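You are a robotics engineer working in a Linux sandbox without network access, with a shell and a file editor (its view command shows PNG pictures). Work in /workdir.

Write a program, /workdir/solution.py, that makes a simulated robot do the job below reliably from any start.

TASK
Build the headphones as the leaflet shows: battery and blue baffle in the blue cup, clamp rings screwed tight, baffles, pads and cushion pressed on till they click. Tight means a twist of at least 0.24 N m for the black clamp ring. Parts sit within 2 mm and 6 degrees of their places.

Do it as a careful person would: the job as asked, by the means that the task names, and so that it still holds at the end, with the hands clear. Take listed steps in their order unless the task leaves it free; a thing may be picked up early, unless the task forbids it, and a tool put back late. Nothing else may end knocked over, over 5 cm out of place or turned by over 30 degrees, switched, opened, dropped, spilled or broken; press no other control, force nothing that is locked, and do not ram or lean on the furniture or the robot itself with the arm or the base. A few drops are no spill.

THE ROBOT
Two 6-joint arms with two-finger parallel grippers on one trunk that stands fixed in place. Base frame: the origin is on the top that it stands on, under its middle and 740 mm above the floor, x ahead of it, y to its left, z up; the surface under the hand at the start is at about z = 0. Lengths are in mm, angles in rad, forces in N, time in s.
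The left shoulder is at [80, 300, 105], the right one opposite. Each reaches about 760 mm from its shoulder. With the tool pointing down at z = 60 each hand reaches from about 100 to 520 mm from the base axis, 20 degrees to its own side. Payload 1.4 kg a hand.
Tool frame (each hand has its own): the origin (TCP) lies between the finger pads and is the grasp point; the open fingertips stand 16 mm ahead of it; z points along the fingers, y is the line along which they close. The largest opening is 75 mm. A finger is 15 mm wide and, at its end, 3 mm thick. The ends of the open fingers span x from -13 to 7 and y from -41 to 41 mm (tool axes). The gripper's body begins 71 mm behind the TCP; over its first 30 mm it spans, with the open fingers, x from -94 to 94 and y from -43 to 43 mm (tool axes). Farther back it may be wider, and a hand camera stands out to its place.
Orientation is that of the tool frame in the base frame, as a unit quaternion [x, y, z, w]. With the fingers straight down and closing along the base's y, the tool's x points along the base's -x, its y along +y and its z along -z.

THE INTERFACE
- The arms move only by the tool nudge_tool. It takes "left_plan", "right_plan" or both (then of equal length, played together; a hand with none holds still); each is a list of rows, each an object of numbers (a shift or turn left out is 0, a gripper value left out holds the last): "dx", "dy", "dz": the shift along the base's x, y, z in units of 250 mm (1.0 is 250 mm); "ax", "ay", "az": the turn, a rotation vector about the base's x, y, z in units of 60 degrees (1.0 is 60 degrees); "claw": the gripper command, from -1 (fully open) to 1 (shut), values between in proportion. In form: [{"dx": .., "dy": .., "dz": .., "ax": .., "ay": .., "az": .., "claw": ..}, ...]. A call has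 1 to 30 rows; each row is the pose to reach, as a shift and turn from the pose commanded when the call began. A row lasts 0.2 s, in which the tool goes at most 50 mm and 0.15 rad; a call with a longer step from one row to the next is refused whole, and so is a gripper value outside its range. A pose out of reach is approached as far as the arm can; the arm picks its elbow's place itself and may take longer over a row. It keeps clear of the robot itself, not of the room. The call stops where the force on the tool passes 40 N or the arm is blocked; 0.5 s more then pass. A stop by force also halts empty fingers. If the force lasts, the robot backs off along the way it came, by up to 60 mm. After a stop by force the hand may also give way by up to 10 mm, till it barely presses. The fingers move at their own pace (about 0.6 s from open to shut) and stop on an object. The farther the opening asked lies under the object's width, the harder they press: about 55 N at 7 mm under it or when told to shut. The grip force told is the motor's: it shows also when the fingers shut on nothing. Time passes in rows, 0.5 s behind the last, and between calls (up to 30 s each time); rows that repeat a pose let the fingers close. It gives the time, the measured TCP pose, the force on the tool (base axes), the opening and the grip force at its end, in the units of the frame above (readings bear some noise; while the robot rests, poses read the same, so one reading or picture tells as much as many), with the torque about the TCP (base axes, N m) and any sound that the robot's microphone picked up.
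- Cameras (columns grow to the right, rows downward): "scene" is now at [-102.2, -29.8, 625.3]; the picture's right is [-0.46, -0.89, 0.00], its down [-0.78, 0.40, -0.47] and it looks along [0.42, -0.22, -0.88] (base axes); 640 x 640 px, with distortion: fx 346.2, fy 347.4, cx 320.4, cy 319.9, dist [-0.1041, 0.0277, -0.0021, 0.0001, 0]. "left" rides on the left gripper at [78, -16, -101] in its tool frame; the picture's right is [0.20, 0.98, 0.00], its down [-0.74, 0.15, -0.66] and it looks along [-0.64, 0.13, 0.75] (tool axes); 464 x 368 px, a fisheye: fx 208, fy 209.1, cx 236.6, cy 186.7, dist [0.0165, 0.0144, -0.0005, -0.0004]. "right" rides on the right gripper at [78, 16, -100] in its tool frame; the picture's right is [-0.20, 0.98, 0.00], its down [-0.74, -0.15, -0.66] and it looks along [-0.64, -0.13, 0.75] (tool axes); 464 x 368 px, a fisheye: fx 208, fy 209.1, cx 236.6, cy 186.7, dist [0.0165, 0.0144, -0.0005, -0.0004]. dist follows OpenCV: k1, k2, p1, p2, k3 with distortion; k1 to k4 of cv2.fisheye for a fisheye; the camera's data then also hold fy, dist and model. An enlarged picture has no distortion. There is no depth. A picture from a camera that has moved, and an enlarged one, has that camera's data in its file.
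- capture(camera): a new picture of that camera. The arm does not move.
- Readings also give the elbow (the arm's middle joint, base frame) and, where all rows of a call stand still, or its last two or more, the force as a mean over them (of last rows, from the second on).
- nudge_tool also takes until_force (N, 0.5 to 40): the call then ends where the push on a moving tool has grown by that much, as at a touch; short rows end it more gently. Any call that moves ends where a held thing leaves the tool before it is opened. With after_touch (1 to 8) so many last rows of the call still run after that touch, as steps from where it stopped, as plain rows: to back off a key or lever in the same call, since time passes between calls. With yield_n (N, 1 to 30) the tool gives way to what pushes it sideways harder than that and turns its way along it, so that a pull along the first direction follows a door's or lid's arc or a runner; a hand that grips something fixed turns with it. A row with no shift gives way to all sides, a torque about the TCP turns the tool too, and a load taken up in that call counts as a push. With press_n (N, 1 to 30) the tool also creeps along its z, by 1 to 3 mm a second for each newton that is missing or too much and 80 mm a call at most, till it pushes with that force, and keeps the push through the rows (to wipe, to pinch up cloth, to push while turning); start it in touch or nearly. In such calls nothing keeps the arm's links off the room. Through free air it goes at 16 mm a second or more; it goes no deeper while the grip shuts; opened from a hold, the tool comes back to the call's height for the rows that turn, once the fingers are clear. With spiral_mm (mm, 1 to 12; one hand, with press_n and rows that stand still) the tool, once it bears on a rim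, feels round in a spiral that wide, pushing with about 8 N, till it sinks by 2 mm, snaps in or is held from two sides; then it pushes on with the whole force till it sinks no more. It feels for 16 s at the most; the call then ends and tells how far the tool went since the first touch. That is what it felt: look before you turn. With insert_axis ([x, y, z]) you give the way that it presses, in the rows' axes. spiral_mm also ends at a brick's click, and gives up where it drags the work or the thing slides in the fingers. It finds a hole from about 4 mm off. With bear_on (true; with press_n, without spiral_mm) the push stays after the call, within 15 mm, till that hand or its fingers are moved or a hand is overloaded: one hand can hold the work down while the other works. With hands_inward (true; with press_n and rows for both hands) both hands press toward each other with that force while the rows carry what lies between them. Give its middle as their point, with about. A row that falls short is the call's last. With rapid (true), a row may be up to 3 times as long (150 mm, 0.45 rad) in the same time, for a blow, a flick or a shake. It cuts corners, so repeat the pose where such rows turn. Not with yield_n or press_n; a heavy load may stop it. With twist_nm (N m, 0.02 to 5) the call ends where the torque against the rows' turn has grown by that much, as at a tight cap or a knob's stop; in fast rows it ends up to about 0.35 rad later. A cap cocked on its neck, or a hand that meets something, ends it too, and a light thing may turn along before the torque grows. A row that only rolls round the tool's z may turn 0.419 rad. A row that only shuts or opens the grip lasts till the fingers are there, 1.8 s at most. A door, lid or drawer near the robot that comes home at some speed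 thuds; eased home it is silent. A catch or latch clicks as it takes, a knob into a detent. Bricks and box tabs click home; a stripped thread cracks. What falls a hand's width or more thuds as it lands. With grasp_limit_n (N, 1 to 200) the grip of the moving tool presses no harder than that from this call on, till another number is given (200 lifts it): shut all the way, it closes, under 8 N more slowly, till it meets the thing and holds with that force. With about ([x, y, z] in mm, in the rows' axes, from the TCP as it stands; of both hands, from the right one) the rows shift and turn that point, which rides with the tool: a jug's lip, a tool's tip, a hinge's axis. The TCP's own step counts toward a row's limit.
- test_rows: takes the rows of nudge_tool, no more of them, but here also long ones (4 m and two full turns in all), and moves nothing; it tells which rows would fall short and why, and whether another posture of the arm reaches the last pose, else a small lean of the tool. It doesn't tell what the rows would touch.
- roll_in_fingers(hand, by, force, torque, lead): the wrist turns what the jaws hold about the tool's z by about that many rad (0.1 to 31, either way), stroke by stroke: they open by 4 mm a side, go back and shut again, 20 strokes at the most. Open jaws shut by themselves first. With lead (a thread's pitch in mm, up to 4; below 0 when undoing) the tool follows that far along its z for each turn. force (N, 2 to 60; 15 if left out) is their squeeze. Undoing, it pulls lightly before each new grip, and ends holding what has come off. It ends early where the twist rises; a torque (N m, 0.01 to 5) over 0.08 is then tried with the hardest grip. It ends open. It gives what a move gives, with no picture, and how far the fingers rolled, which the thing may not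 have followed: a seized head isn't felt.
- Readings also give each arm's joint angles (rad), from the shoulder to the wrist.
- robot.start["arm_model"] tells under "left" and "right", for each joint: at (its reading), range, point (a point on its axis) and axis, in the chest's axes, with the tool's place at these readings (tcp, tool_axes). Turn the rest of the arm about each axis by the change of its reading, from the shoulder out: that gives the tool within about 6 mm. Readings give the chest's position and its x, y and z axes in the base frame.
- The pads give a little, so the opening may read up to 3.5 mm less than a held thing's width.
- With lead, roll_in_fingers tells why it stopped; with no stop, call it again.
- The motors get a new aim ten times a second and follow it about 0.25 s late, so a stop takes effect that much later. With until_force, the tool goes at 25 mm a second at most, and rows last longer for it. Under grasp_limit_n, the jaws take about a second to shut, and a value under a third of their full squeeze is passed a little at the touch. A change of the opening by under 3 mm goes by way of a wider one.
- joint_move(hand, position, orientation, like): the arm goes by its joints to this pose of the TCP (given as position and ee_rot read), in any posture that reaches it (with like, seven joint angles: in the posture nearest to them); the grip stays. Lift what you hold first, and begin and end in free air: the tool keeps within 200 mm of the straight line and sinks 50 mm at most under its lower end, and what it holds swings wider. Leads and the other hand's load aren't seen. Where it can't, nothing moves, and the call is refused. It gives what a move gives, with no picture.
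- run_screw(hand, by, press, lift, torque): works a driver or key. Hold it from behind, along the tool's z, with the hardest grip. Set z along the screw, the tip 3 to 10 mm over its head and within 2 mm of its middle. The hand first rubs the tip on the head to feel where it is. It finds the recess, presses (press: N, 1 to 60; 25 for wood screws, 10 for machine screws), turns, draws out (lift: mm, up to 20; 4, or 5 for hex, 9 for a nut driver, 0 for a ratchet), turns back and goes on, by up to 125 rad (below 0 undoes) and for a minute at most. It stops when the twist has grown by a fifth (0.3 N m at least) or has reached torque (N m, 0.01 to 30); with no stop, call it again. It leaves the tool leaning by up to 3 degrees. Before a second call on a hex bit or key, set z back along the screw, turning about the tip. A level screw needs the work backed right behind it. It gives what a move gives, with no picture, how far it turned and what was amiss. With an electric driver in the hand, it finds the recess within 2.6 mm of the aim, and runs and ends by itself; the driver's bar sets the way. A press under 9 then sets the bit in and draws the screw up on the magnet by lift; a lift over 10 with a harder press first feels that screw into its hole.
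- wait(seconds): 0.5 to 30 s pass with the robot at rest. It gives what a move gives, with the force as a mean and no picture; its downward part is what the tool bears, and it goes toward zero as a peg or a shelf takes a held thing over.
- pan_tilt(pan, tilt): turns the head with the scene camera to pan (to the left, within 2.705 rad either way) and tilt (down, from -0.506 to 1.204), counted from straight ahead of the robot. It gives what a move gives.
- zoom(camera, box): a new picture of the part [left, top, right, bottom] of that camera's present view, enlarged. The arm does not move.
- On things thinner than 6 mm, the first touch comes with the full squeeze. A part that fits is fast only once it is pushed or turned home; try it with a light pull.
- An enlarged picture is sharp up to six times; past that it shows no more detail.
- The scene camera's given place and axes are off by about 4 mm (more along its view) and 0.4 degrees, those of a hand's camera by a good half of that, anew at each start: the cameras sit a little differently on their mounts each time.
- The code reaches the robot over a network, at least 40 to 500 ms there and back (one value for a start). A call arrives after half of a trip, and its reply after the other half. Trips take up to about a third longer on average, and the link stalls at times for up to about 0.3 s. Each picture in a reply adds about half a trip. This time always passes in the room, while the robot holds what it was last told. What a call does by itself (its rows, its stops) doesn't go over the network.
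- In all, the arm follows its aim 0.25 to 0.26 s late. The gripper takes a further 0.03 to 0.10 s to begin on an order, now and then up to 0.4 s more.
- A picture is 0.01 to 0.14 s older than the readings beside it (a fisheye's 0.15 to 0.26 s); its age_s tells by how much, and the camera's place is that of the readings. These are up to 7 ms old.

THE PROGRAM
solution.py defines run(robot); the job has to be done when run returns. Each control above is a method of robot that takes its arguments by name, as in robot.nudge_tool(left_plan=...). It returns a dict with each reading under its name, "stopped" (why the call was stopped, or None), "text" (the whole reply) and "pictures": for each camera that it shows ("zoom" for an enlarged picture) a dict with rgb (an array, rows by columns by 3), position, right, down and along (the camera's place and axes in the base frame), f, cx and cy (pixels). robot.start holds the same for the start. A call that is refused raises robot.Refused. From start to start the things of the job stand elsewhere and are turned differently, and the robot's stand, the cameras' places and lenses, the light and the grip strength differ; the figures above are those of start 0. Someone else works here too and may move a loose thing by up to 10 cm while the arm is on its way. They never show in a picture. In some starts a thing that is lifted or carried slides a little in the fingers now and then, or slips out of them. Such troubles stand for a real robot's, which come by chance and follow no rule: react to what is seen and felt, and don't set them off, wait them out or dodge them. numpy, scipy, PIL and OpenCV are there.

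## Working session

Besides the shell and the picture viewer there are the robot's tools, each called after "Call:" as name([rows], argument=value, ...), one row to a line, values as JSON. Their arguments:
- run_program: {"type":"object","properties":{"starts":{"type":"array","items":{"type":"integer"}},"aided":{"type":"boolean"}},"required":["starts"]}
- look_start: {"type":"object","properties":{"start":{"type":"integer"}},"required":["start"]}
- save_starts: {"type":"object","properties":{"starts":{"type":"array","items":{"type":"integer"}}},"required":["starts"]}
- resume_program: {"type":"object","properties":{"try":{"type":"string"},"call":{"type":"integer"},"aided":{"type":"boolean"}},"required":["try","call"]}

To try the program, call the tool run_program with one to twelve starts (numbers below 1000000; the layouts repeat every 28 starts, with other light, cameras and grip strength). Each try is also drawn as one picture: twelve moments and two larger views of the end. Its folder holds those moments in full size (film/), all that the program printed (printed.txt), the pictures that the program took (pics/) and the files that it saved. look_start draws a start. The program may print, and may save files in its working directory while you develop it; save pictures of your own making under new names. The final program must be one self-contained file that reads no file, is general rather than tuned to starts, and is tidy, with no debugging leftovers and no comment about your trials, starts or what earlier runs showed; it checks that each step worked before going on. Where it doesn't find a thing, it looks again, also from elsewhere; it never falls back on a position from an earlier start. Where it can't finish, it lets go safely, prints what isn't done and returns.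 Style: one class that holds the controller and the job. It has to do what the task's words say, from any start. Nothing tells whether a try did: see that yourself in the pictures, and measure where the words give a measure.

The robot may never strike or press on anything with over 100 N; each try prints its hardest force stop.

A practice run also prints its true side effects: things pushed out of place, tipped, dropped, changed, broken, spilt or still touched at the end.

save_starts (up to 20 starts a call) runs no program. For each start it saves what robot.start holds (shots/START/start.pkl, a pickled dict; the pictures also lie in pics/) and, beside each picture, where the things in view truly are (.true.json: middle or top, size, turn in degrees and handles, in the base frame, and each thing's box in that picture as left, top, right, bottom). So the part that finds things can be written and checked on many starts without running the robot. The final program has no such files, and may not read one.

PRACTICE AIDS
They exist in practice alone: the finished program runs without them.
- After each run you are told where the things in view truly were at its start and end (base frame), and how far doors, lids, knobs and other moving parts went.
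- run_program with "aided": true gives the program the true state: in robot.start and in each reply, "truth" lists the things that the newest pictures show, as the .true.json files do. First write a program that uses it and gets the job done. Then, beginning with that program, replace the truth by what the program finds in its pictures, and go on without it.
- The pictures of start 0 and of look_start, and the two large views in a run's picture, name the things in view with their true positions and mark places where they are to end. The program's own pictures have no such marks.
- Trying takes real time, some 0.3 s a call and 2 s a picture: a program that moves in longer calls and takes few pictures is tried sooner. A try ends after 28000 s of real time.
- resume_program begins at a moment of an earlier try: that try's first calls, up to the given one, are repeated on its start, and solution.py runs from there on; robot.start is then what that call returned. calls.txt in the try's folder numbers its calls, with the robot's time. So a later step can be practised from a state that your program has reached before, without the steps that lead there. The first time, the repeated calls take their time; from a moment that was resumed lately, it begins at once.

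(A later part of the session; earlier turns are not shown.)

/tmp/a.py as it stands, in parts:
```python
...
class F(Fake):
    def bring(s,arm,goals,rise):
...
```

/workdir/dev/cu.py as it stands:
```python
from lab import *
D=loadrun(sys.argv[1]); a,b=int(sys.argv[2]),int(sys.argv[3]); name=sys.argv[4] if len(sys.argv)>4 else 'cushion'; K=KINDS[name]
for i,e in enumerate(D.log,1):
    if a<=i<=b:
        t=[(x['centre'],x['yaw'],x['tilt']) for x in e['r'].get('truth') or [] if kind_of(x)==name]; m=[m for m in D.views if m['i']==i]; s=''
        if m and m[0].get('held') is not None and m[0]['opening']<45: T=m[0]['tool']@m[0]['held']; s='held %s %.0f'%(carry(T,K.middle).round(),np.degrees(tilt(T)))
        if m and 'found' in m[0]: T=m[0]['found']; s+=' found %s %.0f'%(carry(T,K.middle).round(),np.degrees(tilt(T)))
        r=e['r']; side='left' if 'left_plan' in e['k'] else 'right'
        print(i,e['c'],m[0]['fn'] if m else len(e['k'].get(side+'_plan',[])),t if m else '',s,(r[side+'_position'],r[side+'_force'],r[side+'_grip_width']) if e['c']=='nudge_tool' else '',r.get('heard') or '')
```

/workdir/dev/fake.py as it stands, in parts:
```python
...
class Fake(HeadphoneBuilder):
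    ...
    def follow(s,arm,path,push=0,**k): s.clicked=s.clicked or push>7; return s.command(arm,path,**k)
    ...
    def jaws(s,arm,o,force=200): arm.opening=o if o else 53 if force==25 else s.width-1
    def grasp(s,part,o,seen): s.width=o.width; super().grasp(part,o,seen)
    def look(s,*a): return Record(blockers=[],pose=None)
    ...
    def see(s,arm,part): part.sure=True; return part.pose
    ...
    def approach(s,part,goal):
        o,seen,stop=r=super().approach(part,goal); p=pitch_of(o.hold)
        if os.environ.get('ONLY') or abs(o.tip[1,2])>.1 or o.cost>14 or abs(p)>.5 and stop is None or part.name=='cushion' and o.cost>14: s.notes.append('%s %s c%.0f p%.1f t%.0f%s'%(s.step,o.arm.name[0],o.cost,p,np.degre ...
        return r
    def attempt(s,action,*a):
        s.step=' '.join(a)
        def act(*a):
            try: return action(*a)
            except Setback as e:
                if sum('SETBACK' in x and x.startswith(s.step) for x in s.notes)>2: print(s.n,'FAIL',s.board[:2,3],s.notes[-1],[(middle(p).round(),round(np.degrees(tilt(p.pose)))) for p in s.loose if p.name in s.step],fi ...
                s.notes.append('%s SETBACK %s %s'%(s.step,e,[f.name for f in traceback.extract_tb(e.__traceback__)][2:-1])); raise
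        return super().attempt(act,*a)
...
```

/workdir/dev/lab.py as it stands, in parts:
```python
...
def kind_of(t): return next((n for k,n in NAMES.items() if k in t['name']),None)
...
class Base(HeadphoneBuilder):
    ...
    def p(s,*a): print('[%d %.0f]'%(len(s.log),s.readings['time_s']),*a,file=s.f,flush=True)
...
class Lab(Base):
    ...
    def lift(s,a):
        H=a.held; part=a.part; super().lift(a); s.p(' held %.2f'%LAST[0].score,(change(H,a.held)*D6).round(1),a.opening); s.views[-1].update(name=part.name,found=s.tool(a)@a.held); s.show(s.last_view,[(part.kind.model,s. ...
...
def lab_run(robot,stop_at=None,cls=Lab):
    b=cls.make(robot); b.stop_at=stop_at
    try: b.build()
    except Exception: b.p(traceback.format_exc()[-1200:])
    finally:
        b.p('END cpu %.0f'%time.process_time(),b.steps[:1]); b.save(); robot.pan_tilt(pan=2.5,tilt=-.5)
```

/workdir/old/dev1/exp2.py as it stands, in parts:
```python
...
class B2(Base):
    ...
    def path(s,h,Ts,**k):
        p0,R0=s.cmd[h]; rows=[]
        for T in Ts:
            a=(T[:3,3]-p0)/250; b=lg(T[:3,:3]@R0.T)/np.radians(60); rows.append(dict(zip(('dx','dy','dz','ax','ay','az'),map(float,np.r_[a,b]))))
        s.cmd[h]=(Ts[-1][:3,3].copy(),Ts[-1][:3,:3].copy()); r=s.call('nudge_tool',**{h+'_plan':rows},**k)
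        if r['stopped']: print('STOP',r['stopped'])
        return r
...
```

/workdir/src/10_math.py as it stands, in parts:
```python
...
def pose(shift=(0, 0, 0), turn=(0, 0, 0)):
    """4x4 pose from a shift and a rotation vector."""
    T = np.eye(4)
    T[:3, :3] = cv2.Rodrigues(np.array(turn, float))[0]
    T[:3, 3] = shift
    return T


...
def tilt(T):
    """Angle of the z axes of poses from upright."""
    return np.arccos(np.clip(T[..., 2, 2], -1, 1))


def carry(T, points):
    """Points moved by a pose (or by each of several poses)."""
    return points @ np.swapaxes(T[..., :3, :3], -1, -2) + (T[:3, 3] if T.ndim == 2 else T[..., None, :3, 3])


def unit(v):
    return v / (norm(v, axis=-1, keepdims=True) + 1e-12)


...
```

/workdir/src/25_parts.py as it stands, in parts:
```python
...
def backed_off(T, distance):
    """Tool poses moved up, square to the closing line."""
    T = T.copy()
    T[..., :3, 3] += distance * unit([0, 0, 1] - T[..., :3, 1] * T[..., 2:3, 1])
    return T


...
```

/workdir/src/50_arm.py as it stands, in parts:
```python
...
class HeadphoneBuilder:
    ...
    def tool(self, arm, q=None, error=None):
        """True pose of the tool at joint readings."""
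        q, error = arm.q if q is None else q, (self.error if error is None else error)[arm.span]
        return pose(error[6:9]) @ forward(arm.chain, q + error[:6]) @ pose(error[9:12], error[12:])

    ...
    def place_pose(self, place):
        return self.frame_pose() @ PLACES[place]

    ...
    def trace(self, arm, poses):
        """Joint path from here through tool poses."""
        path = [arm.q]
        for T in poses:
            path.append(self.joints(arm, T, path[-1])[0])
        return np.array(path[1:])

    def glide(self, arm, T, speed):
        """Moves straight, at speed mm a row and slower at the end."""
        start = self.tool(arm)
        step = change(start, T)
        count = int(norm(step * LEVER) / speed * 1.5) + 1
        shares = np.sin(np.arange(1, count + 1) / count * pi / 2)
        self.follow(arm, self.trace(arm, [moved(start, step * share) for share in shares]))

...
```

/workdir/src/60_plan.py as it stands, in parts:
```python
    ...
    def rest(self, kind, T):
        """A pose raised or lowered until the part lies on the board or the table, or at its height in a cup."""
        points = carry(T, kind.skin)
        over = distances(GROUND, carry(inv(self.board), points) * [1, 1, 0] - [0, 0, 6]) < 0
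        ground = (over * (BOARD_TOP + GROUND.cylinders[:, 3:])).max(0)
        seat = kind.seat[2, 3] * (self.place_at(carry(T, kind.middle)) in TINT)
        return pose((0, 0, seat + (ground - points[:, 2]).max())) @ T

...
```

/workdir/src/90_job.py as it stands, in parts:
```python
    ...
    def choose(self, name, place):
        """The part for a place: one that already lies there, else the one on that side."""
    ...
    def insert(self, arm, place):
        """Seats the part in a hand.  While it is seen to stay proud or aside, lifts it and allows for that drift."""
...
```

```bash
cd /workdir; cat dev/lab.py; cat dev/stub.py; dev/st 034_start86 'cushion' 70 200
```

```text
from core import *
import time,traceback
NAMES={'battery':'battery','module':'module','felt':'felt','blue baffle':'blue baffle','red baffle':'red baffle','driver':'driver','grille':'grille','clamp':'ring','ear pad':'pad','cushion':'cushion'}
D6=np.array([1,1,1,57.3,57.3,57.3])
def kind_of(t): return next((n for k,n in NAMES.items() if k in t['name']),None)
def true_pose(t):
    n=kind_of(t); return pose(t['centre'])@yaw(np.radians(t['yaw'])+(pi/2 if n=='cushion' else 0))@pose(-KINDS[n].middle)
class Base(HeadphoneBuilder):
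    def __init__(s,robot):
        s.start_log(robot); super().__init__(robot)
    def start_log(s,robot):
        s.log=[]; s.views=[]; s.truth=robot.start.get('truth'); s.n=int(os.getcwd().split('start')[-1].split('_')[0]); s.f=open('log.txt','w'); s.tag=''
    def p(s,*a): print('[%d %.0f]'%(len(s.log),s.readings['time_s']),*a,file=s.f,flush=True)
    def call(s,c,**k):
        r=super().call(c,**k)
        if r.get('truth'): s.truth=r['truth']
        s.log.append(dict(c=c,k=k,r={a:b for a,b in r.items() if a!='pictures'},q=[a.q for a in s.arms],aim=[a.aim for a in s.arms]))
        known=('taken','time_s','left_','right_','chest','head','text','pictures','truth','stopped')
        ex={a:b for a,b in r.items() if not a.startswith(known) and 'joints allow' not in a and 'times; it has' not in a}
        if c!='test_rows' and (ex or r.get('stopped')): s.p('  !',c,r.get('stopped'),ex)
        if c=='test_rows' and 'fall short' in r['text']: s.p('  ! test',r['text'][:160])
        return r
    def picture(s,camera,view,point=None,radius=None):
        v=super().picture(camera,view,point,radius); v.i=len(s.log); v.raw=v.lens['rgb']; s.last_view=v; fn=sys._getframe(2).f_code.co_name
        arm=[a for a in s.arms if a.name==camera]
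        s.views.append(dict(i=v.i,cam=camera,pose=v.pose,lens={k:x for k,x in v.lens.items() if k!='rgb'},tag=s.tag,fn=fn,point=point,qs=[a.q for a in s.arms],error=s.error,truth=s.truth,**(dict(q=arm[0].q,tool=s.tool(arm[0]),mount=arm[0].mount,opening=arm[0].opening,held=arm[0].held) if arm else {})))
        return v
    def show(s,v,items,tag=''): cv2.imwrite('v%03d_%s.jpg'%(v.i,tag),drawv(v,items,1,v.rgb.shape[0]!=640)[...,::-1],[1,88])
    def save(s): pickle.dump(dict(log=s.log,views=s.views,board=s.board,error=s.error,doubt=s.doubt,chains=[a.chain for a in s.arms]),open('data.pkl','wb'))

def loadrun(name):
    d='/workdir/runs/'+name; D=Record(**pickle.load(open(d+'/data.pkl','rb'))); D.dir=d; D.n=int(name.split('start')[-1].split('_')[0]); return D
def getv(D,m):
    f=sorted(glob.glob(D.dir+'/pics/*.png'),key=lambda f:int(os.path.basename(f).split('_')[0]))[-len(D.views):][[x['i'] for x in D.views].index(m['i'])]; raw=cv2.imread(f)[...,::-1].copy()
    v=Record(**m); v.raw=raw; v.lens=dict(v.lens,rgb=raw); v.rgb=cv2.GaussianBlur(raw.astype(np.float32),(0,0),.7); v.blockers=[]; v.softened={}
    if 'tool' in m: v.blockers=[lambda p:hand_distance(carry(inv(m['tool']),p),m['opening'])-.6]
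    return v

STATE=('error','doubt','arms','board','leaflet','loose','models','steps','clicked','shunned')
class Lab(Base):
    """the real program with logging, pictures and checkpoints"""
    stop_at=None; patience=5
    @classmethod
    def make(cls,robot):
        if robot.start['time_s']<1: return cls(robot)
        b=cls.__new__(cls); b.start_log(robot); b.robot=robot
        fs=glob.glob('/workdir/runs/*_start%d/ck/*.pkl'%b.n); f=min(fs,key=lambda f:(round(abs(float(os.path.basename(f)[:-4])-robot.start['time_s']),1),-os.path.getmtime(f)))
        st=pickle.load(open(f,'rb')); robot.start.setdefault('pictures',{})['scene']=st.pop('scene'); b.__dict__.update(st); b.read(robot.start); b.p('resumed',f,b.steps[:1]); b.resumed=True
        if 'leaflet' not in st: b.leaflet=b.board@LEAFLET_AT
        for p in b.loose: p.kind=KINDS[p.name]
        return b
    def ck(s):
        os.makedirs('ck',exist_ok=True); st={k:getattr(s,k) for k in STATE}; st['scene']={'position':s.robot.start['pictures']['scene']['position']}
        pickle.dump(st,open('ck/%.1f.pkl'%s.readings['time_s'],'wb'))
    def attempt(s,action,*a):
        if action.__name__=='prepare' and getattr(s,'resumed',0): return
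        if s.stop_at is not None and len(STEPS)-len(s.steps)>=s.stop_at and a: raise Setback('stop_at')
        if a: s.call('wait',seconds=.5); s.ck()
        s.p('STEP',action.__name__,*a,'cpu %.0f'%time.process_time()); s.tag=str(a[0] if a else '')
        n=[0]
        def act(*a):
            try: return action(*a)
            except Setback as e:
                s.p('SETBACK',e,[f.name for f in traceback.extract_tb(e.__traceback__)][2:-1]); n[0]+=1
                if n[0]>=s.patience: raise KeyError('patience')
                raise
        return super().attempt(act,*a)
    def near(s,name,p,r=60): return [(t['centre'],t['tilt']) for t in s.truth or [] if kind_of(t)==name and norm(np.array(t['centre'][:2])-p[:2])<r]
    def fit_frame(s,v,g): r=super().fit_frame(v,g); s.p('frame',r[0][:2,3],'%.2f %.2f'%(np.degrees(np.arctan2(r[0][1,0],r[0][0,0])),r[1])); return r
    def survey(s,w):
        n=len(s.views); super().survey(w); s.p('survey',len(s.views)-n,'views; missing',{k:s.missing(k) for k in KINDS if s.missing(k)},[(p.name,round(float(p.merit),2)) for p in s.loose if p.merit<1.4])
    def find_fingers(s,arm): m=arm.mount; r=super().find_fingers(arm); s.p('fingers',arm.name,r,change(m,arm.mount)[:3],'%.2f'%arm.fingers); return r
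    def fix(s,arm,v,*a):
        place=min(PLACES,key=lambda p:norm((s.place_pose(p)-s.tool(arm))[:2,3])); wide=v.lens.get('model')=='fisheye'
        T=inv(s.place_pose(place))@s.tool(arm); r=super().fix(arm,v,*a); d=change(T,inv(s.place_pose(place))@s.tool(arm))*D6
        s.p(' fix','W' if wide else 'c',place,r,'%.2f %d'%(LAST[0].score,LAST[0].count),d[:3].round(1),'%.1f'%norm(d[3:]),'F',(s.error[30:]*[1,1,57.3]).round(1))
        s.views[-1].update(fixed=v.pose,frame=s.frame_pose(),left=len(s.steps))
        if wide or not arm.part: s.show(v,[(frame_shape(s.models),s.frame_pose())],'fix')
        return r
    def see(s,arm,part):
        P=part.pose; n=len(s.views); s.first=None
        try: r=super().see(arm,part); s.p(' see',part.name,arm.name,'%.2f'%LAST[0].score,(change(P,r)*D6).round(1),'tilt %.0f'%np.degrees(tilt(r)),'dz %.1f'%(r-s.rest(part.kind,r))[2,3]); s.views[-1].update(name=part.name,found=r,guess=P); s.show(s.last_view,[(part.kind.model,r)],'see'); return r
        except Setback: s.p(' see FAILED',part.name,middle(part),s.near(part.name,middle(part),150)); raise
    def approach(s,part,goal):
        o,seen,stop=r=super().approach(part,goal); s.p(' option',o.arm.name,'cost %.1f pick %.1f pitch %.2f'%(o.cost,o.pick,tilt(o.hold@pose(turn=(pi,0,0)))),'at',middle(part).round(),'stop',None if stop is None else stop[:3,3].round()); return r
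    def lift(s,a):
        H=a.held; part=a.part; super().lift(a); s.p(' held %.2f'%LAST[0].score,(change(H,a.held)*D6).round(1),a.opening); s.views[-1].update(name=part.name,found=s.tool(a)@a.held); s.show(s.last_view,[(part.kind.model,s.tool(a)@a.held)],'held')
    def check_hold(s,arm,v):
        H=arm.held
        try: super().check_hold(arm,v)
        finally:
            s.hold_score=LAST[0].score
            if arm.held is not H: s.p(' SLID',(change(H,arm.held)*D6).round(1))
    def sight(s,arm,place,share):
        try: T=super().sight(arm,place,share); s.p(' off %.2f'%s.hold_score,(change(T@arm.held,s.tool(arm)@arm.held)*D6).round(1)); return T
        finally: v=s.last_view; v.blockers=v.blockers[:1]; s.show(v,[(arm.part.kind.model,s.tool(arm)@arm.held)],'sight')
    def examine(s,arm,part,place,share):
        r=super().examine(arm,part,place,share); K=part.kind; S=aligned(K,s.place_pose(place)@K.seat,part.pose)
        s.p('EXAMINE',part.name,r,'%.2f'%LAST[0].score,(change(S,part.pose)*D6).round(1),s.near(part.name,S[:3,3])); s.show(s.last_view,[(K.model,part.pose)],'exam'); return r
    def grip_ring(s,arm,place,share):
        r=super().grip_ring(arm,place,share); s.p(' ring',arm.name,arm.opening,[(t['name'][:6],t['centre'],t['yaw']) for t in s.truth or [] if ('clamp' in t['name'] or 'baffle' in t['name']) and norm(np.array(t['centre'][:2])-s.place_pose(place)[:2,3])<30]); return r
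    def follow(s,arm,path,*a,**k):
        q=arm.q; r=super().follow(arm,path,*a,**k)
        if 'twist_nm' in k: s.p(' stroke',k['twist_nm'],r,'dq6 %.2f'%(arm.q[5]-q[5]),s.readings[arm.name+'_torque'],s.readings[arm.name+'_force'])
        return r
import core
LAST=[None]; _fit=core.fit
def _logged(*a,**k): LAST[0]=_fit(*a,**k); return LAST[0]
core.fit=_logged
def lab_run(robot,stop_at=None,cls=Lab):
    b=cls.make(robot); b.stop_at=stop_at
    try: b.build()
    except Exception: b.p(traceback.format_exc()[-1200:])
    finally:
        b.p('END cpu %.0f'%time.process_time(),b.steps[:1]); b.save(); robot.pan_tilt(pan=2.5,tilt=-.5)
import os,sys; os.environ['OMP_NUM_THREADS']=os.environ['OPENBLAS_NUM_THREADS']='1'; sys.path.insert(0,'/workdir/dev')
from lab import lab_run
def run(robot): lab_run(robot)
[55 124] STEP assemble cushion band cpu 44
[59 141] see cushion right 0.56 [3.9 -8.5 -6.1 -2.2 1.6 -0.5] tilt 92 dz -4.7
[59 141] option right cost 7.3 pick 0.9 pitch 1.57 at [329 -356 20.] stop [336 -135 9.]
[61 149] see cushion right 0.78 [-0.4 1.2 -5.4 0.5 1.5 0.6] tilt 94 dz -5.9
[67 160] held 0.59 [0.4 0.4 0 -2.8 0.3 0.4] 30.1
[85 212] see cushion left 0.87 [0.5 -4.4 13.5 -31.4 -38.3 -2.8] tilt 91 dz 2.6
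[92 239] see cushion right 0.84 [-0.7 4.4 -0.9 -1.9 0.6 0.4] tilt 92 dz -1.1
[92 239] option right cost 7.0 pick 0.5 pitch 1.57 at [325 -124 27.] stop [336 -135 9.]
[94 242] see cushion right 0.89 [1.2 0.5 -3.4 1.9 0.3 0 ] tilt 90 dz -2.7
[99 250] held 0.88 [-1 0.1 -1.1 -0.4 0 0.1] 29.7
[116 295] see FAILED cushion [332.15 -133.55 26.65] [([328, -128, 27], 90)]
[116 295] SETBACK the cushion is not where it was ['approach', 'approach', 'approach', 'see']
[126 330] see cushion right 0.84 [1.8 9.1 -3.8 6.5 -7 12.9] tilt 91 dz -3.5
[129 342] see cushion right 0.83 [-1.2 -0.1 -0.6 -1.6 0.1 -0.4] tilt 92 dz -1.0
[129 342] option right cost 6.9 pick 0.5 pitch 1.57 at [325 -125 27.] stop [336 -135 9.]
[131 344] see cushion right 0.88 [0.8 0.8 -3.7 1.8 0.4 0.1] tilt 90 dz -3.1
[135 351] held 0.88 [0.5 0.2 -0.4 -1 0 0.5] 29.9
[152 396] see cushion left 0.87 [1.3 -3.4 13.8 -38.9 -30.7 0.7] tilt 91 dz 3.6
[159 422] see cushion right 0.85 [-0.2 4.6 -1.9 -1.8 1 0.3] tilt 91 dz -2.6
[159 422] option right cost 6.5 pick 0.1 pitch 1.57 at [327 -122 28.] stop [336 -135 9.]
[161 424] see cushion right 0.88 [0.4 0.6 -4.2 1.3 0.1 -0.1] tilt 90 dz -3.5
[166 433] held 0.90 [0 -0.4 -0.2 -0.6 0.1 0.4] 30.1
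[182 477] see cushion left 0.87 [1.7 -4.8 12.3 -31.1 -38.9 -0.2] tilt 91 dz 2.5
[189 506] see cushion right 0.83 [-0.2 4.6 -1 -1.8 0.5 0.4] tilt 92 dz -1.3
[189 506] option right cost 7.0 pick 0.5 pitch 1.57 at [325 -125 27.] stop [336 -135 9.]
[191 508] see cushion right 0.87 [0.7 1.2 -3.4 1.7 0.3 0.1] tilt 90 dz -2.8
[196 517] held 0.91 [-0.2 0.5 -0.6 -1.4 0.1 0.3] 30.1
[206 535] Traceback (most recent call last):
 File "/workdir/dev/lab.py", line 112, in lab_run
 try: b.build()
 ~~~~~~~^^
 File "SRC", line 1683, in build
 self.do_steps()
 ~~~~~~~~~~~~~^^
 File "solution.py", line 10, in do_steps
 super().do_steps()
 ~~~~~~~~~~~~~~~~^^
 File "SRC", line 1677, in do_steps
 self.attempt(self.assemble, name, place)
 ~~~~~~~~~~~~^^^^^^^^^^^^^^^^^^^^^^^^^^^^
 File "/workdir/dev/lab.py", line 67, in attempt
 return super().attempt(act,*a)
 ~~~~~~~~~~~~~~~^^^^^^^^
 File "SRC", line 1648, in attempt
 return action(*arguments)
 File "/workdir/dev/lab.py", line 62, in act
 try: return action(*a)
 ~~~~~~^^^^
 File "SRC", line 1549, in assemble
 option, seen, stop = self.approach(part, self.place_pose(place) @ kind.seat)
 ~~~~~~~~~~~~~^^^^^^^^^^^^^^^^^^^^^^^^^^^^^^^^^^^^^^^^^^
 File "solution.py", line 6, in approach
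 if s.readings['time_s']>480: raise KeyError('time')
 ^^^^^^^^^^^^^^^^^^^^^^
KeyError: 'time'

[206 535] END cpu 143 [('cushion', 'band')]
```

```bash
cd /workdir; export PYTHONPATH=$PYTHONPATH:dev; python3 dev/cu.py 034_start86 130 153 | cut -c1-220; ls runs/034_start86/v1[345]*; python3 dev/cu.py 034_start110 55 110 | cut -c1-220
```

```text
130 nudge_tool 2   ([320.9, -114.5, 77.8], [-0.2, 0.2, 2.6], 40.9) 
131 zoom see [([328.0, -128.0, 27.0], 45.0, 90)] held [ 324. -124.   51.] 92 found [ 326. -125.   24.] 90  
132 nudge_tool 11   ([323.0, -116.3, 50.4], [-0.2, 1.3, 2.6], 40.9) 
133 nudge_tool 1   ([322.9, -116.5, 50.0], [1.2, 1.6, 2.6], 29.9) 
134 nudge_tool 5   ([322.3, -117.2, 70.1], [2.0, 0.7, -2.5], 29.9) 
135 zoom lift [([327.0, -128.0, 47.0], 45.0, 89)] held [ 325. -125.   44.] 90 found [ 325. -126.   45.] 89  
136 test_rows 13    
137 nudge_tool 12   ([345.3, -149.1, 46.7], [-2.3, 0.0, 2.1], 29.9) 
138 zoom set_down [([347.0, -143.0, 42.0], 43.0, 42)] held [ 341. -141.   37.] 42  
139 nudge_tool 9   ([336.9, -141.1, 34.3], [4.3, -0.1, -0.7], 29.9) 
140 nudge_tool 3   ([337.9, -141.1, 32.6], [-0.8, -1.9, 0.8], 29.9) 
141 nudge_tool 2   ([337.5, -141.3, 33.1], [-2.7, -0.6, 0.4], 29.9) 
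142 nudge_tool 1   ([337.8, -139.8, 35.2], [-0.4, -1.6, 0.8], 35.9) 
143 nudge_tool 7   ([350.3, -152.5, 34.8], [-4.5, 0.8, 0.1], 35.9) 
144 nudge_tool 8   ([369.6, -172.8, 61.2], [-6.0, 0.4, -0.5], 35.9) 
145 nudge_tool 1   ([370.0, -172.9, 61.1], [-1.7, -0.4, 0.1], 75.3) 
146 test_rows 19    
147 nudge_tool 18   ([282.1, -362.5, 124.8], [3.1, -1.2, 1.3], 75.3) 
148 nudge_tool 1   ([177.0, 496.2, 125.8], [0.0, 0.3, -0.3], 30.3) 
149 test_rows 18    
150 nudge_tool 30   ([439.9, 205.5, 92.4], [3.6, -2.2, 1.8], 30.3) 
151 nudge_tool 19   ([311.1, -95.6, 57.4], [0.6, 0.2, 2.0], 30.3) 
152 zoom see [([331.0, -124.0, 27.0], 42.0, 90)]  found [ 327. -127.   31.] 91  
153 test_rows 18    
runs/034_start86/v131_see.jpg
runs/034_start86/v135_held.jpg
runs/034_start86/v152_see.jpg
runs/034_start86/v159_see.jpg
55 nudge_tool 8   ([160.4, 522.2, 124.5], [-1.3, -1.9, -1.2], 75.1) 
56 capture survey [([514.0, -245.0, 17.0], -128.0, 97)]   
57 test_rows 9    
58 nudge_tool 8   ([59.5, 529.8, 124.8], [0.2, 3.4, 0.3], 75.1) 
59 test_rows 18    
60 nudge_tool 30   ([175.5, 240.6, 127.2], [-3.2, -8.4, -3.0], 75.1) 
61 nudge_tool 3   ([152.4, 255.9, 126.9], [2.9, 6.7, 3.0], 75.1) 
62 capture survey [([514.0, -245.0, 17.0], -128.0, 97)]   
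63 test_rows 20    
64 nudge_tool 30   ([497.3, -215.8, 120.1], [5.4, 2.2, 1.3], 75.1) 
65 nudge_tool 6   ([489.8, -277.1, 119.6], [-5.4, -0.2, -3.8], 75.1) 
66 capture survey [([514.0, -245.0, 17.0], -128.0, 97)]   
67 test_rows 11    
68 nudge_tool 10   ([286.7, -269.3, 125.8], [3.2, -0.4, 1.8], 75.1) 
69 test_rows 15    
70 nudge_tool 14   ([249.0, 570.2, 123.4], [-3.2, -3.4, -1.8], 75.1) 
71 capture survey [([514.0, -245.0, 17.0], -128.0, 97)]   
72 wait 0    
73 test_rows 15    
74 nudge_tool 14   ([61.3, 528.8, 126.0], [0.0, 2.9, 0.8], 75.1) 
75 nudge_tool 1   ([284.8, -269.8, 125.9], [0.6, -0.6, 0.5], 40.8) 
76 test_rows 16    
77 nudge_tool 15   ([516.2, -258.5, 78.4], [-2.2, 0.2, -0.2], 40.8) 
78 zoom see [([514.0, -245.0, 17.0], -128.0, 97)]  found [ 510. -242.   13.] 97  
79 test_rows 6    
80 nudge_tool 5   ([519.6, -254.7, 69.8], [10.9, -0.2, 2.3], 40.8) 
81 zoom see [([514.0, -245.0, 17.0], -128.0, 97)]  found [ 510. -243.   13.] 97  
82 nudge_tool 2   ([517.2, -253.1, 51.7], [10.2, -0.8, 1.1], 40.8) 
83 zoom see [([514.0, -245.0, 17.0], -128.0, 97)]  found [ 509. -240.   13.] 97  
84 nudge_tool 9   ([515.0, -249.2, 30.1], [6.1, -1.3, 0.7], 40.8) 
85 nudge_tool 2   ([515.0, -248.8, 31.2], [-4.3, 0.7, 0.0], 40.8) 
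86 nudge_tool 2   ([515.0, -249.0, 28.4], [2.4, -0.3, 0.6], 40.8) 
87 nudge_tool 1   ([515.0, -249.3, 28.4], [-0.9, -0.2, 1.1], 30.0) 
88 nudge_tool 5   ([514.2, -249.7, 46.2], [0.4, -0.1, -2.1], 30.0) 
89 zoom lift [([513.0, -245.0, 35.0], -128.0, 98)] held [ 509. -241.   31.] 97 found [ 508. -240.   30.] 97  
90 test_rows 13    
91 nudge_tool 22   ([372.4, -74.5, 39.5], [0.6, -0.4, 1.6], 30.0) 
92 zoom set_down [([371.0, -66.0, 36.0], -45.0, 42)] held [367. -58.  36.] 42  
93 nudge_tool 9   ([381.5, -63.2, 30.7], [-3.4, -2.1, 0.7], 30.0) 
94 nudge_tool 3   ([382.1, -65.0, 29.8], [-2.1, -0.7, 3.5], 30.0) 
95 nudge_tool 2   ([382.4, -64.6, 30.8], [1.0, 0.0, 1.3], 30.0) 
96 nudge_tool 1   ([383.9, -63.1, 33.9], [-1.3, -0.1, 0.7], 35.9) 
97 nudge_tool 7   ([372.6, -74.8, 32.9], [3.0, 2.4, -0.6], 35.9) 
98 nudge_tool 8   ([352.1, -94.8, 57.7], [2.6, 1.5, -0.4], 35.9) 
99 nudge_tool 1   ([350.5, -95.8, 56.5], [1.4, 1.1, -0.3], 74.9) 
100 test_rows 17    
101 nudge_tool 30   ([289.1, -269.5, 125.7], [-3.3, -0.1, -2.2], 74.9) 
102 nudge_tool 1   ([289.2, -269.5, 125.6], [-2.3, 0.0, -1.8], 74.9) 
103 nudge_tool 1   ([60.4, 527.4, 125.6], [0.5, 0.8, -0.2], 29.8) 
104 test_rows 17    
105 nudge_tool 30   ([434.1, 267.5, 100.3], [0.2, 0.3, 0.0], 29.8) 
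106 nudge_tool 16   ([405.6, -23.2, 66.2], [12.8, -4.3, 0.8], 29.8) 
107 zoom see [([390.0, -42.0, 27.0], -41.0, 90)]   
108 capture see [([390.0, -42.0, 27.0], -41.0, 90)]   
109 nudge_tool 1   ([405.2, -22.3, 63.6], [4.5, -1.9, 1.3], 37.7) 
110 nudge_tool 5   ([411.1, -26.5, 101.7], [5.5, -1.6, 0.5], 37.7) 
```

```bash
cd /workdir; export PYTHONPATH=$PYTHONPATH:dev; for s in 95 98 101 105; do echo == $s; python3 dev/cu.py 034_start$s 55 200 | grep -A6 "set_down" | cut -c1-150 | grep -v test_rows | head -30;  dev/st 034_start$s cushion 40 120 | grep "see cushion" | sed 's/.*tilt/tilt/' | tr '\n' ';'; done; cat src/10_math.py | sed -n 1,90p
```

```text
== 95
75 zoom set_down [([340.0, -46.0, 35.0], 48.0, 33)] held [347. -45.  37.] 41  
76 nudge_tool 5   ([340.9, -62.1, 79.9], [0.1, -0.1, -2.7], 30.4) 
77 joint_move 0    
79 nudge_tool 4   ([343.6, -61.0, 47.7], [0.1, -0.4, 1.4], 30.4) 
80 zoom set_down [([340.0, -46.0, 32.0], 48.0, 32)] held [347. -44.  39.] 50  
81 nudge_tool 8   ([340.7, -54.9, 43.4], [3.0, -3.2, 4.2], 30.4) 
82 nudge_tool 3   ([340.9, -55.0, 42.1], [1.7, -1.8, 8.3], 30.4) 
83 nudge_tool 2   ([340.8, -54.8, 43.6], [-1.1, 0.5, 0.6], 30.4) 
84 nudge_tool 1   ([341.2, -54.4, 45.2], [-0.2, -0.1, 0.4], 36.5) 
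85 nudge_tool 7   ([354.3, -67.8, 44.8], [-3.6, 1.1, -0.2], 36.5) 
86 nudge_tool 8   ([375.5, -88.9, 67.4], [-3.4, 1.7, -0.3], 36.5) 
tilt 90 dz 5.8;tilt 90 dz 6.0;tilt 43 dz 2.3;tilt 43 dz 2.0;tilt 43 dz 2.4;== 98
74 zoom set_down [([411.0, -183.0, 39.0], -134.0, 42)] held [ 410. -182.   38.] 42  
75 nudge_tool 9   ([412.9, -180.7, 44.7], [-0.6, 1.5, 0.6], 30.2) 
76 nudge_tool 3   ([412.7, -179.1, 43.9], [-2.6, -2.5, 3.8], 30.2) 
77 nudge_tool 2   ([412.6, -179.2, 44.8], [0.0, 0.0, -0.8], 30.2) 
78 nudge_tool 1   ([414.3, -179.7, 47.8], [-0.6, -1.6, -0.2], 36.2) 
79 nudge_tool 7   ([401.6, -166.6, 46.8], [-2.0, -3.4, -0.3], 36.2) 
80 nudge_tool 8   ([381.4, -146.8, 71.8], [0.8, 0.4, -3.0], 36.2) 
tilt 89 dz -5.3;tilt 89 dz -5.4;tilt 44 dz -5.5;tilt 44 dz -5.1;== 101
73 zoom set_down [([267.0, -495.0, 33.0], 1.0, 41)] held [ 268. -504.   36.] 42  
74 nudge_tool 8   ([268.6, -491.0, 41.8], [-0.2, -4.6, 0.4], 29.9) 
75 nudge_tool 3   ([267.7, -490.8, 40.4], [-1.9, -3.7, 6.4], 29.9) 
76 nudge_tool 2   ([268.1, -490.1, 42.6], [-0.5, 1.8, 0.1], 29.9) 
77 nudge_tool 1   ([268.0, -488.6, 45.6], [-0.5, 2.9, -0.5], 36.0) 
78 nudge_tool 7   ([268.8, -507.8, 44.8], [0.7, 3.2, 0.3], 36.0) 
79 nudge_tool 8   ([269.1, -538.3, 69.1], [-0.6, 6.7, 0.7], 36.0) 
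--
99 zoom set_down [([218.0, -491.0, 34.0], -44.0, 41)] held [ 218. -499.   37.] 42  
100 nudge_tool 8   ([221.4, -487.6, 42.6], [-3.6, -5.9, 5.5], 30.2) 
101 nudge_tool 3   ([221.5, -487.9, 41.6], [-3.7, -3.4, 7.8], 30.2) 
102 nudge_tool 2   ([221.7, -486.9, 43.2], [-1.1, -0.8, 0.8], 30.2) 
103 nudge_tool 1   ([223.0, -486.6, 45.8], [0.3, -2.1, 0.7], 35.9) 
104 nudge_tool 7   ([211.5, -499.9, 45.9], [1.3, 3.4, -0.7], 35.9) 
105 nudge_tool 8   ([192.4, -520.2, 72.3], [0.6, 3.4, -0.9], 35.9) 
tilt 86 dz 5.4;tilt 86 dz 5.3;tilt 90 dz 0.5;tilt 92 dz 1.4;tilt 91 dz 1.0;tilt 45 dz 3.6;tilt 47 dz 2.0;== 105
83 zoom set_down [([305.0, 70.0, 31.0], -133.0, 41)] held [314.  75.  37.] 42  
84 nudge_tool 9   ([295.8, 76.0, 40.2], [-2.5, 7.2, 3.4], 30.1) 
85 nudge_tool 3   ([295.5, 75.8, 38.5], [-2.9, 1.9, 7.4], 30.1) 
86 nudge_tool 2   ([295.2, 75.6, 40.6], [-0.2, 1.1, -0.2], 30.1) 
87 nudge_tool 1   ([296.7, 74.6, 43.3], [0.9, 0.6, 0.1], 36.1) 
88 nudge_tool 7   ([283.7, 85.9, 44.9], [0.1, -6.6, -0.1], 36.1) 
89 nudge_tool 8   ([261.8, 105.2, 70.7], [0.2, -8.8, -1.3], 36.1) 
tilt 92 dz 1.5;tilt 92 dz 1.9;tilt 44 dz 1.5;tilt 45 dz 2.6;"""Builds the headphones of the leaflet with two arms, guided by the head camera and the hand cameras.

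Every part is described by a few solids.  Fitting their outlines to a picture gives its pose.  The fixed cups
calibrate the arms, so all motion is planned in true poses.  Lengths are in mm, angles in rad.
"""
from itertools import product
from types import SimpleNamespace as Record

import cv2
import numpy as np
from numpy import pi
from numpy.linalg import inv, norm
from scipy.spatial.transform import Rotation


# ---------------------------------------------------------------- poses

def pose(shift=(0, 0, 0), turn=(0, 0, 0)):
    """4x4 pose from a shift and a rotation vector."""
    T = np.eye(4)
    T[:3, :3] = cv2.Rodrigues(np.array(turn, float))[0]
    T[:3, 3] = shift
    return T


def axes_pose(origin, axes):
    """4x4 pose from an origin and three nearly orthogonal axes."""
    u, _, v = np.linalg.svd(np.array(axes, float).T)
    T = pose(origin)
    T[:3, :3] = u @ v
    return T


def twist(T):
    """Shift and rotation vector of poses, as six numbers each."""
    sine = (T[..., [2, 0, 1], [1, 2, 0]] - T[..., [1, 2, 0], [2, 0, 1]]) / 2
    cosine = (T[..., 0, 0] + T[..., 1, 1] + T[..., 2, 2] - 1) / 2
    return np.concatenate([T[..., :3, 3], unit(sine) * np.arctan2(norm(sine, axis=-1), cosine)[..., None]], -1)


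def change(old, new):
    """Shift and turn, in the base's axes, that take one pose to another."""
    step = twist(new @ inv(old))
    step[..., :3] = new[..., :3, 3] - old[..., :3, 3]
    return step


def moved(T, step):
    """The pose after such a shift and turn."""
    return pose(T[:3, 3] + step[:3], step[3:]) @ pose(-T[:3, 3]) @ T


def yaw(angle):
    return pose(turn=(0, 0, angle))


def tilt(T):
    """Angle of the z axes of poses from upright."""
    return np.arccos(np.clip(T[..., 2, 2], -1, 1))


def carry(T, points):
    """Points moved by a pose (or by each of several poses)."""
    return points @ np.swapaxes(T[..., :3, :3], -1, -2) + (T[:3, 3] if T.ndim == 2 else T[..., None, :3, 3])


def unit(v):
    return v / (norm(v, axis=-1, keepdims=True) + 1e-12)


def dot(a, b):
    return (a * b).sum(-1)


def nearest(a, b):
    """Least distance between two sets of points (or between each pair of such sets)."""
    squares = dot(a, a)[..., None] + dot(b, b)[..., None, :] - 2 * a @ np.swapaxes(b, -1, -2)
    return np.sqrt(abs(squares.min((-1, -2))))


def grid(low, high):
    """Level points, 4 mm apart, between two corners."""
    return np.mgrid[low[0]:high[0]:4., low[1]:high[1]:4., 0:1].reshape(3, -1).T


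def spread(*sigmas):
    """Covariance of independent errors."""
    return np.diag(np.square(np.array(sigmas, float)))
```

```bash
cd /workdir; export PYTHONPATH=$PYTHONPATH:dev; cat > solution.py <<'EOF'
import os,sys; os.environ['OMP_NUM_THREADS']=os.environ['OPENBLAS_NUM_THREADS']='1'; sys.path.insert(0,'/workdir/dev')
from lab import *
VAR=[(.87,3.5,1),(.96,3.5,1),(.80,3.2,1),(.90,5,1),(.90,3.5,0)]
class Exp(Lab):
    patience=3
    def tr(s,arm,part):
        s.look(arm,carry(s.tool(arm),TIP),60)
        t=[(x['centre'],x['yaw'],x['tilt']) for x in s.truth or [] if kind_of(x)=='cushion']
        return t[0] if t else None
    def do_steps(s):
        kind=KINDS['cushion']; goal=s.place_pose('band')@kind.seat
        part=s.choose('cushion','band')
        option,seen,stop=s.attempt(s.approach,part,goal) if 0 else s.approach(part,goal)
        arm=option.arm; upright=stop@pose(turn=(0,-.72,0)); spot=carry(stop,kind.middle)*[1,1,0]
        for n in range(10):
            lean,extra,relax=VAR[(n+s.n)%5]
            s.grasp(part,option,seen); s.lift(arm)
            turn=pose(-upright[:3,3])@upright@pose(turn=(0,lean,0))
            G=s.rest(kind,pose(spot)@pose(-carry(turn,kind.middle))@turn)
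            if n==0: s.bring(arm,pose((0,0,1.5))@stop[None],15)
            else: s.glide(arm,pose((0,0,14))@G@inv(arm.held),10)
            T=G@inv(arm.held); s.glide(arm,T,3); sunks=[]
            for _ in range(4):
                s.follow(arm,s.trace(arm,[T]*3),push=5)
                sunk=(carry(T,TIP)-carry(s.tool(arm),TIP))[2]; sunks.append(round(sunk,1))
                T=pose((0,0,-sunk))@T
                if abs(sunk)<1.5: break
            F=s.readings[arm.name+'_force']
            if relax: s.relax(arm)
            else: s.follow(arm,s.trace(arm,[T]*2),push=2)
            before=s.tr(arm,part); z=s.tool(arm)[:3,3]; bel=np.degrees(tilt(s.tool(arm)@arm.held))
            s.jaws(arm,arm.width+extra); jump=s.tool(arm)[:3,3]-z; op=arm.opening
            after=s.tr(arm,part)
            arm.part.pose,arm.part=s.tool(arm)@arm.held,None
            x,y,z=s.tool(arm)[:3,1]; back=unit(np.array([x,y])*z)*-1
            s.glide(arm,pose((*back*18,-1))@s.tool(arm),4)
            s.glide(arm,backed_off(s.tool(arm),25),10)
            end=s.tr(arm,part)
            s.p('TRIAL',(lean,extra,relax),'sunk',sunks,'F',F[2],'bel %.0f'%bel,before,'jump',jump.round(1),op,after and after[2],'END',end)
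            flat=pose(-upright[:3,3])@upright@pose(turn=(0,pi/2,0))
            part.pose=s.rest(kind,pose(spot-[*back*9,0])@pose(-carry(flat,kind.middle))@flat)
            over=part.pose@option.hold
            if end is None or end[2]<70:
                dz=(T-G@inv(arm.held))[2,3]
                sweep=pose(-carry(over,TIP))@over
                s.jaws(arm,0)
                s.glide(arm,pose(spot+[*back*32,62])@sweep,12)
                s.glide(arm,pose(spot+[*back*32,12+22+dz])@sweep,8)
                s.glide(arm,pose(spot+[*back*-14,12+22+dz])@sweep,6)
                s.glide(arm,pose((0,0,30))@s.tool(arm),10)
            s.jaws(arm,41)
            s.glide(arm,backed_off(over,40),12)
            part.sure=True
            seen=s.see(arm,part)
            if abs(tilt(seen)-pi/2)>.3: s.p('not toppled'); break
        s.glide(arm,pose((0,0,30))@s.tool(arm),10)
def run(robot): lab_run(robot,cls=Exp)
EOF
cat dev/fk; sed -n 1,60p dev/fake.py | head -70
```

```text
#!/bin/bash
# fk seed layouts...
cd /workdir/dev; export OMP_NUM_THREADS=1 OPENBLAS_NUM_THREADS=1; s=$1; shift
echo "$@" | tr ' ' '\n' | xargs -P 2 -n 1 python3 fake.py $s 2>&1 | sort -n | cut -c1-${W:-420}
"""kinematic dry run of the whole job with perfect perception"""
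from lab import *
import core
LAY=pickle.load(open('/workdir/dev/layouts.pkl','rb'))
HS=np.array([[-1,37,-4,21],[1,-39,-1,17],[-37,45,-43,24],[-38,-56,-30,9],[4,61,-53,13],[-3,-55,-53,21],[83,21,-97,7],[85,19,-135,27],[67,17,-114,27],[-31,-13,-97,52],[10,0,-70,10],[-85,0,-70,12],[-82,60,-67,18],[-75,-53,-68,26.]])
def box(P,lo,hi):
    g=np.maximum(np.array(lo)-P,P-np.array(hi)); return norm(np.maximum(g,0),axis=-1)+np.minimum(g.max(-1),0)
def body_gap(arm,Q):
    T=forward(arm.chain,Q); L=link_poses(arm.chain,Q)[1]; B=np.r_[arm.chain.base,0]
    H=HS[:,:3]*[1,-arm.side,1]; H[:6,1]-=np.sign(H[:6,1])*(75-arm.opening)/2*np.array([1,1,.5,.5,.5,.5]); P=carry(T,H); U=unit(L[:,2]-L[:,1])[:,None]; V=P-L[:,1][:,None]; s=np.clip(dot(V,U),0,260)
    P1=carry(np.array([yaw(-q[0]) for q in Q]),P-B)
    return (np.min([box(P-B,(-25.9,-98.8,-99),(25.9,98.8,59.2)),box(P1,(-36,-23.5,-99),(34.3,23.5,141)),norm(V-s[...,None]*U,axis=-1)-37.8],0)-HS[:,3]).min(1)
core.locate=lambda view,kind,g,*a:Record(pose=g[0],score=1.); core.favour=lambda view,kind,found,*a:found
class Fake(HeadphoneBuilder):
    def __init__(s,n,seed=0):
        st=pickle.load(open('/workdir/shots/%d/start.pkl'%n,'rb')); super().__init__(Record(start=st,Refused=KeyError)); F,P,miss=LAY[n]; s.n=n; s.rng=np.random.default_rng(seed*100+n)
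        s.board=pose((*F,12)); s.leaflet=s.board@LEAFLET_AT; s.make_homes(); s.notes=[]; s.nrows=0; s.worst=99; s.asks=0; s.step=''
        if seed: s.error[:30]=s.rng.multivariate_normal(np.zeros(30),s.doubt[:30,:30])*.9; s.make_homes()
        for a in s.arms: a.aim=forward(a.chain,a.q); a.adrift=False
        for k,t in P:
            K=KINDS[k]; c=np.array(t['centre']); Tt=true_pose(t)
            G=[Tt] if t['tilt']<3 else s.guesses(K,c*[1,1,0])
            if t['tilt']>=3: G=[min(G,key=lambda T:abs(np.degrees(tilt(T))-t['tilt'])+3*abs(twist(inv(Tt)@levelled(K,T))[5]))]
            if k=='cushion' and (os.environ.get('LEAN') or n==16): G=[pose(c)@yaw(np.radians(t['yaw'])+pi/2)@pose(turn=(0,float(os.environ.get('LEAN',-pi/2)),0))@pose(-K.middle)]
            s.loose.append(Record(name=k,kind=K,pose=s.rest(K,G[0]),merit=2,sure=False))
        for k in miss:
            p=Record(name=k,kind=KINDS[k],pose=pose((*F,12)),merit=2,sure=False); s.loose.append(p); s.shove(p,500)
        only=os.environ.get('ONLY')
        if only: s.steps=[x for x in s.steps if x[0] in only.split(',')]; last=max(i for i,x in enumerate(STEPS) if x in s.steps); first=min(i for i,x in enumerate(STEPS) if x in s.steps); s.loose=[p for p in s.loose if p.name in dict(STEPS[first:])]
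        for p in s.loose:
            if seed and s.rng.random()<.3: s.shove(p,100)
    def shove(s,p,r):
        for _ in range(500):
            d=s.rng.uniform(-r,r,2); c=middle(p)[:2]+d; l=c-s.board[:2,3]
            if norm(d)>r or c[0]<80 or not(-352<l[0]<238 and abs(l[1])<425) or (l[0]>165-p.kind.radius and abs(l[1])<230+p.kind.radius): continue
            T=s.rest(p.kind,pose((*d,0))@p.pose) if tilt(p.pose)>1.2 else s.guesses(p.kind,np.r_[c,0])[-1 if p.kind.symmetry==ROUND else 0]
            X=s.posts(p); room=(norm(X[:,:2]-c,axis=1)-X[:,3]).min()
            if room>p.kind.radius+8 and min(box(np.r_[c-a.chain.base,0],(-36,-100,-9),(36,100,9)) for a in s.arms)>p.kind.radius+15 and norm(c)>90: p.pose=T; return
    def call(s,c,**k): return dict(stopped=None)
    def objection(s,arm,path):
        s.asks+=1; Q=np.vstack([np.linspace(a,b,4)[1:] for a,b in zip([arm.q,*path[:-1]],path)]); g=body_gap(arm,Q); o=s.arms[arm.side>0]
        g=np.minimum(g,[nearest(s.body(arm,q),s.body(o,o.q))-55 for q in Q])
        return '' if g.min()>0 else 'no clear posture' if g[-1]<0 else 'fall short'
    def command(s,arm,Q,**k):
        Q=np.array(Q); s.nrows+=len(Q); lim=np.minimum(Q-arm.chain.limits[:,0],arm.chain.limits[:,1]-Q).min(); g=body_gap(arm,Q).min(); lw=np.min(s.leeway(arm,Q,arm.opening))
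        jump=abs(np.diff(np.vstack([arm.q,Q]),axis=0)).max()
        if lim<-.01 or g<-4 or lw<0 or jump>.35: s.notes.append('%s: %s lim %.2f body %.0f lee %.0f jump %.2f'%(s.step,'/'.join([f.name for f in traceback.extract_stack()][-5:-2]),lim,g,lw,jump))
        arm.q=Q[-1]; arm.aim=forward(arm.chain,arm.q); return 'twist_nm' in k
    def follow(s,arm,path,push=0,**k): s.clicked=s.clicked or push>7; return s.command(arm,path,**k)
    def anchor(s,arm): arm.adrift=False
    def jaws(s,arm,o,force=200): arm.opening=o if o else 53 if force==25 else s.width-1
    def grasp(s,part,o,seen): s.width=o.width; super().grasp(part,o,seen)
    def look(s,*a): return Record(blockers=[],pose=None)
    def find_fingers(s,a): return True
    def fix(s,*a): return True
    def see(s,arm,part): part.sure=True; return part.pose
    def check_hold(s,arm,v): pass
    def let_go(s,arm):
        p=arm.part; super().let_go(arm); l=nearest_lean(p.kind,p.pose)[0]
        if p.name=='cushion' and not s.place_at(middle(p)): y=p.pose[:3,1]; p.pose=s.rest(p.kind,pose(middle(p))@yaw(np.arctan2(-y[0],y[1]))@pose(turn=(0,l,0))@pose(-p.kind.middle))
```

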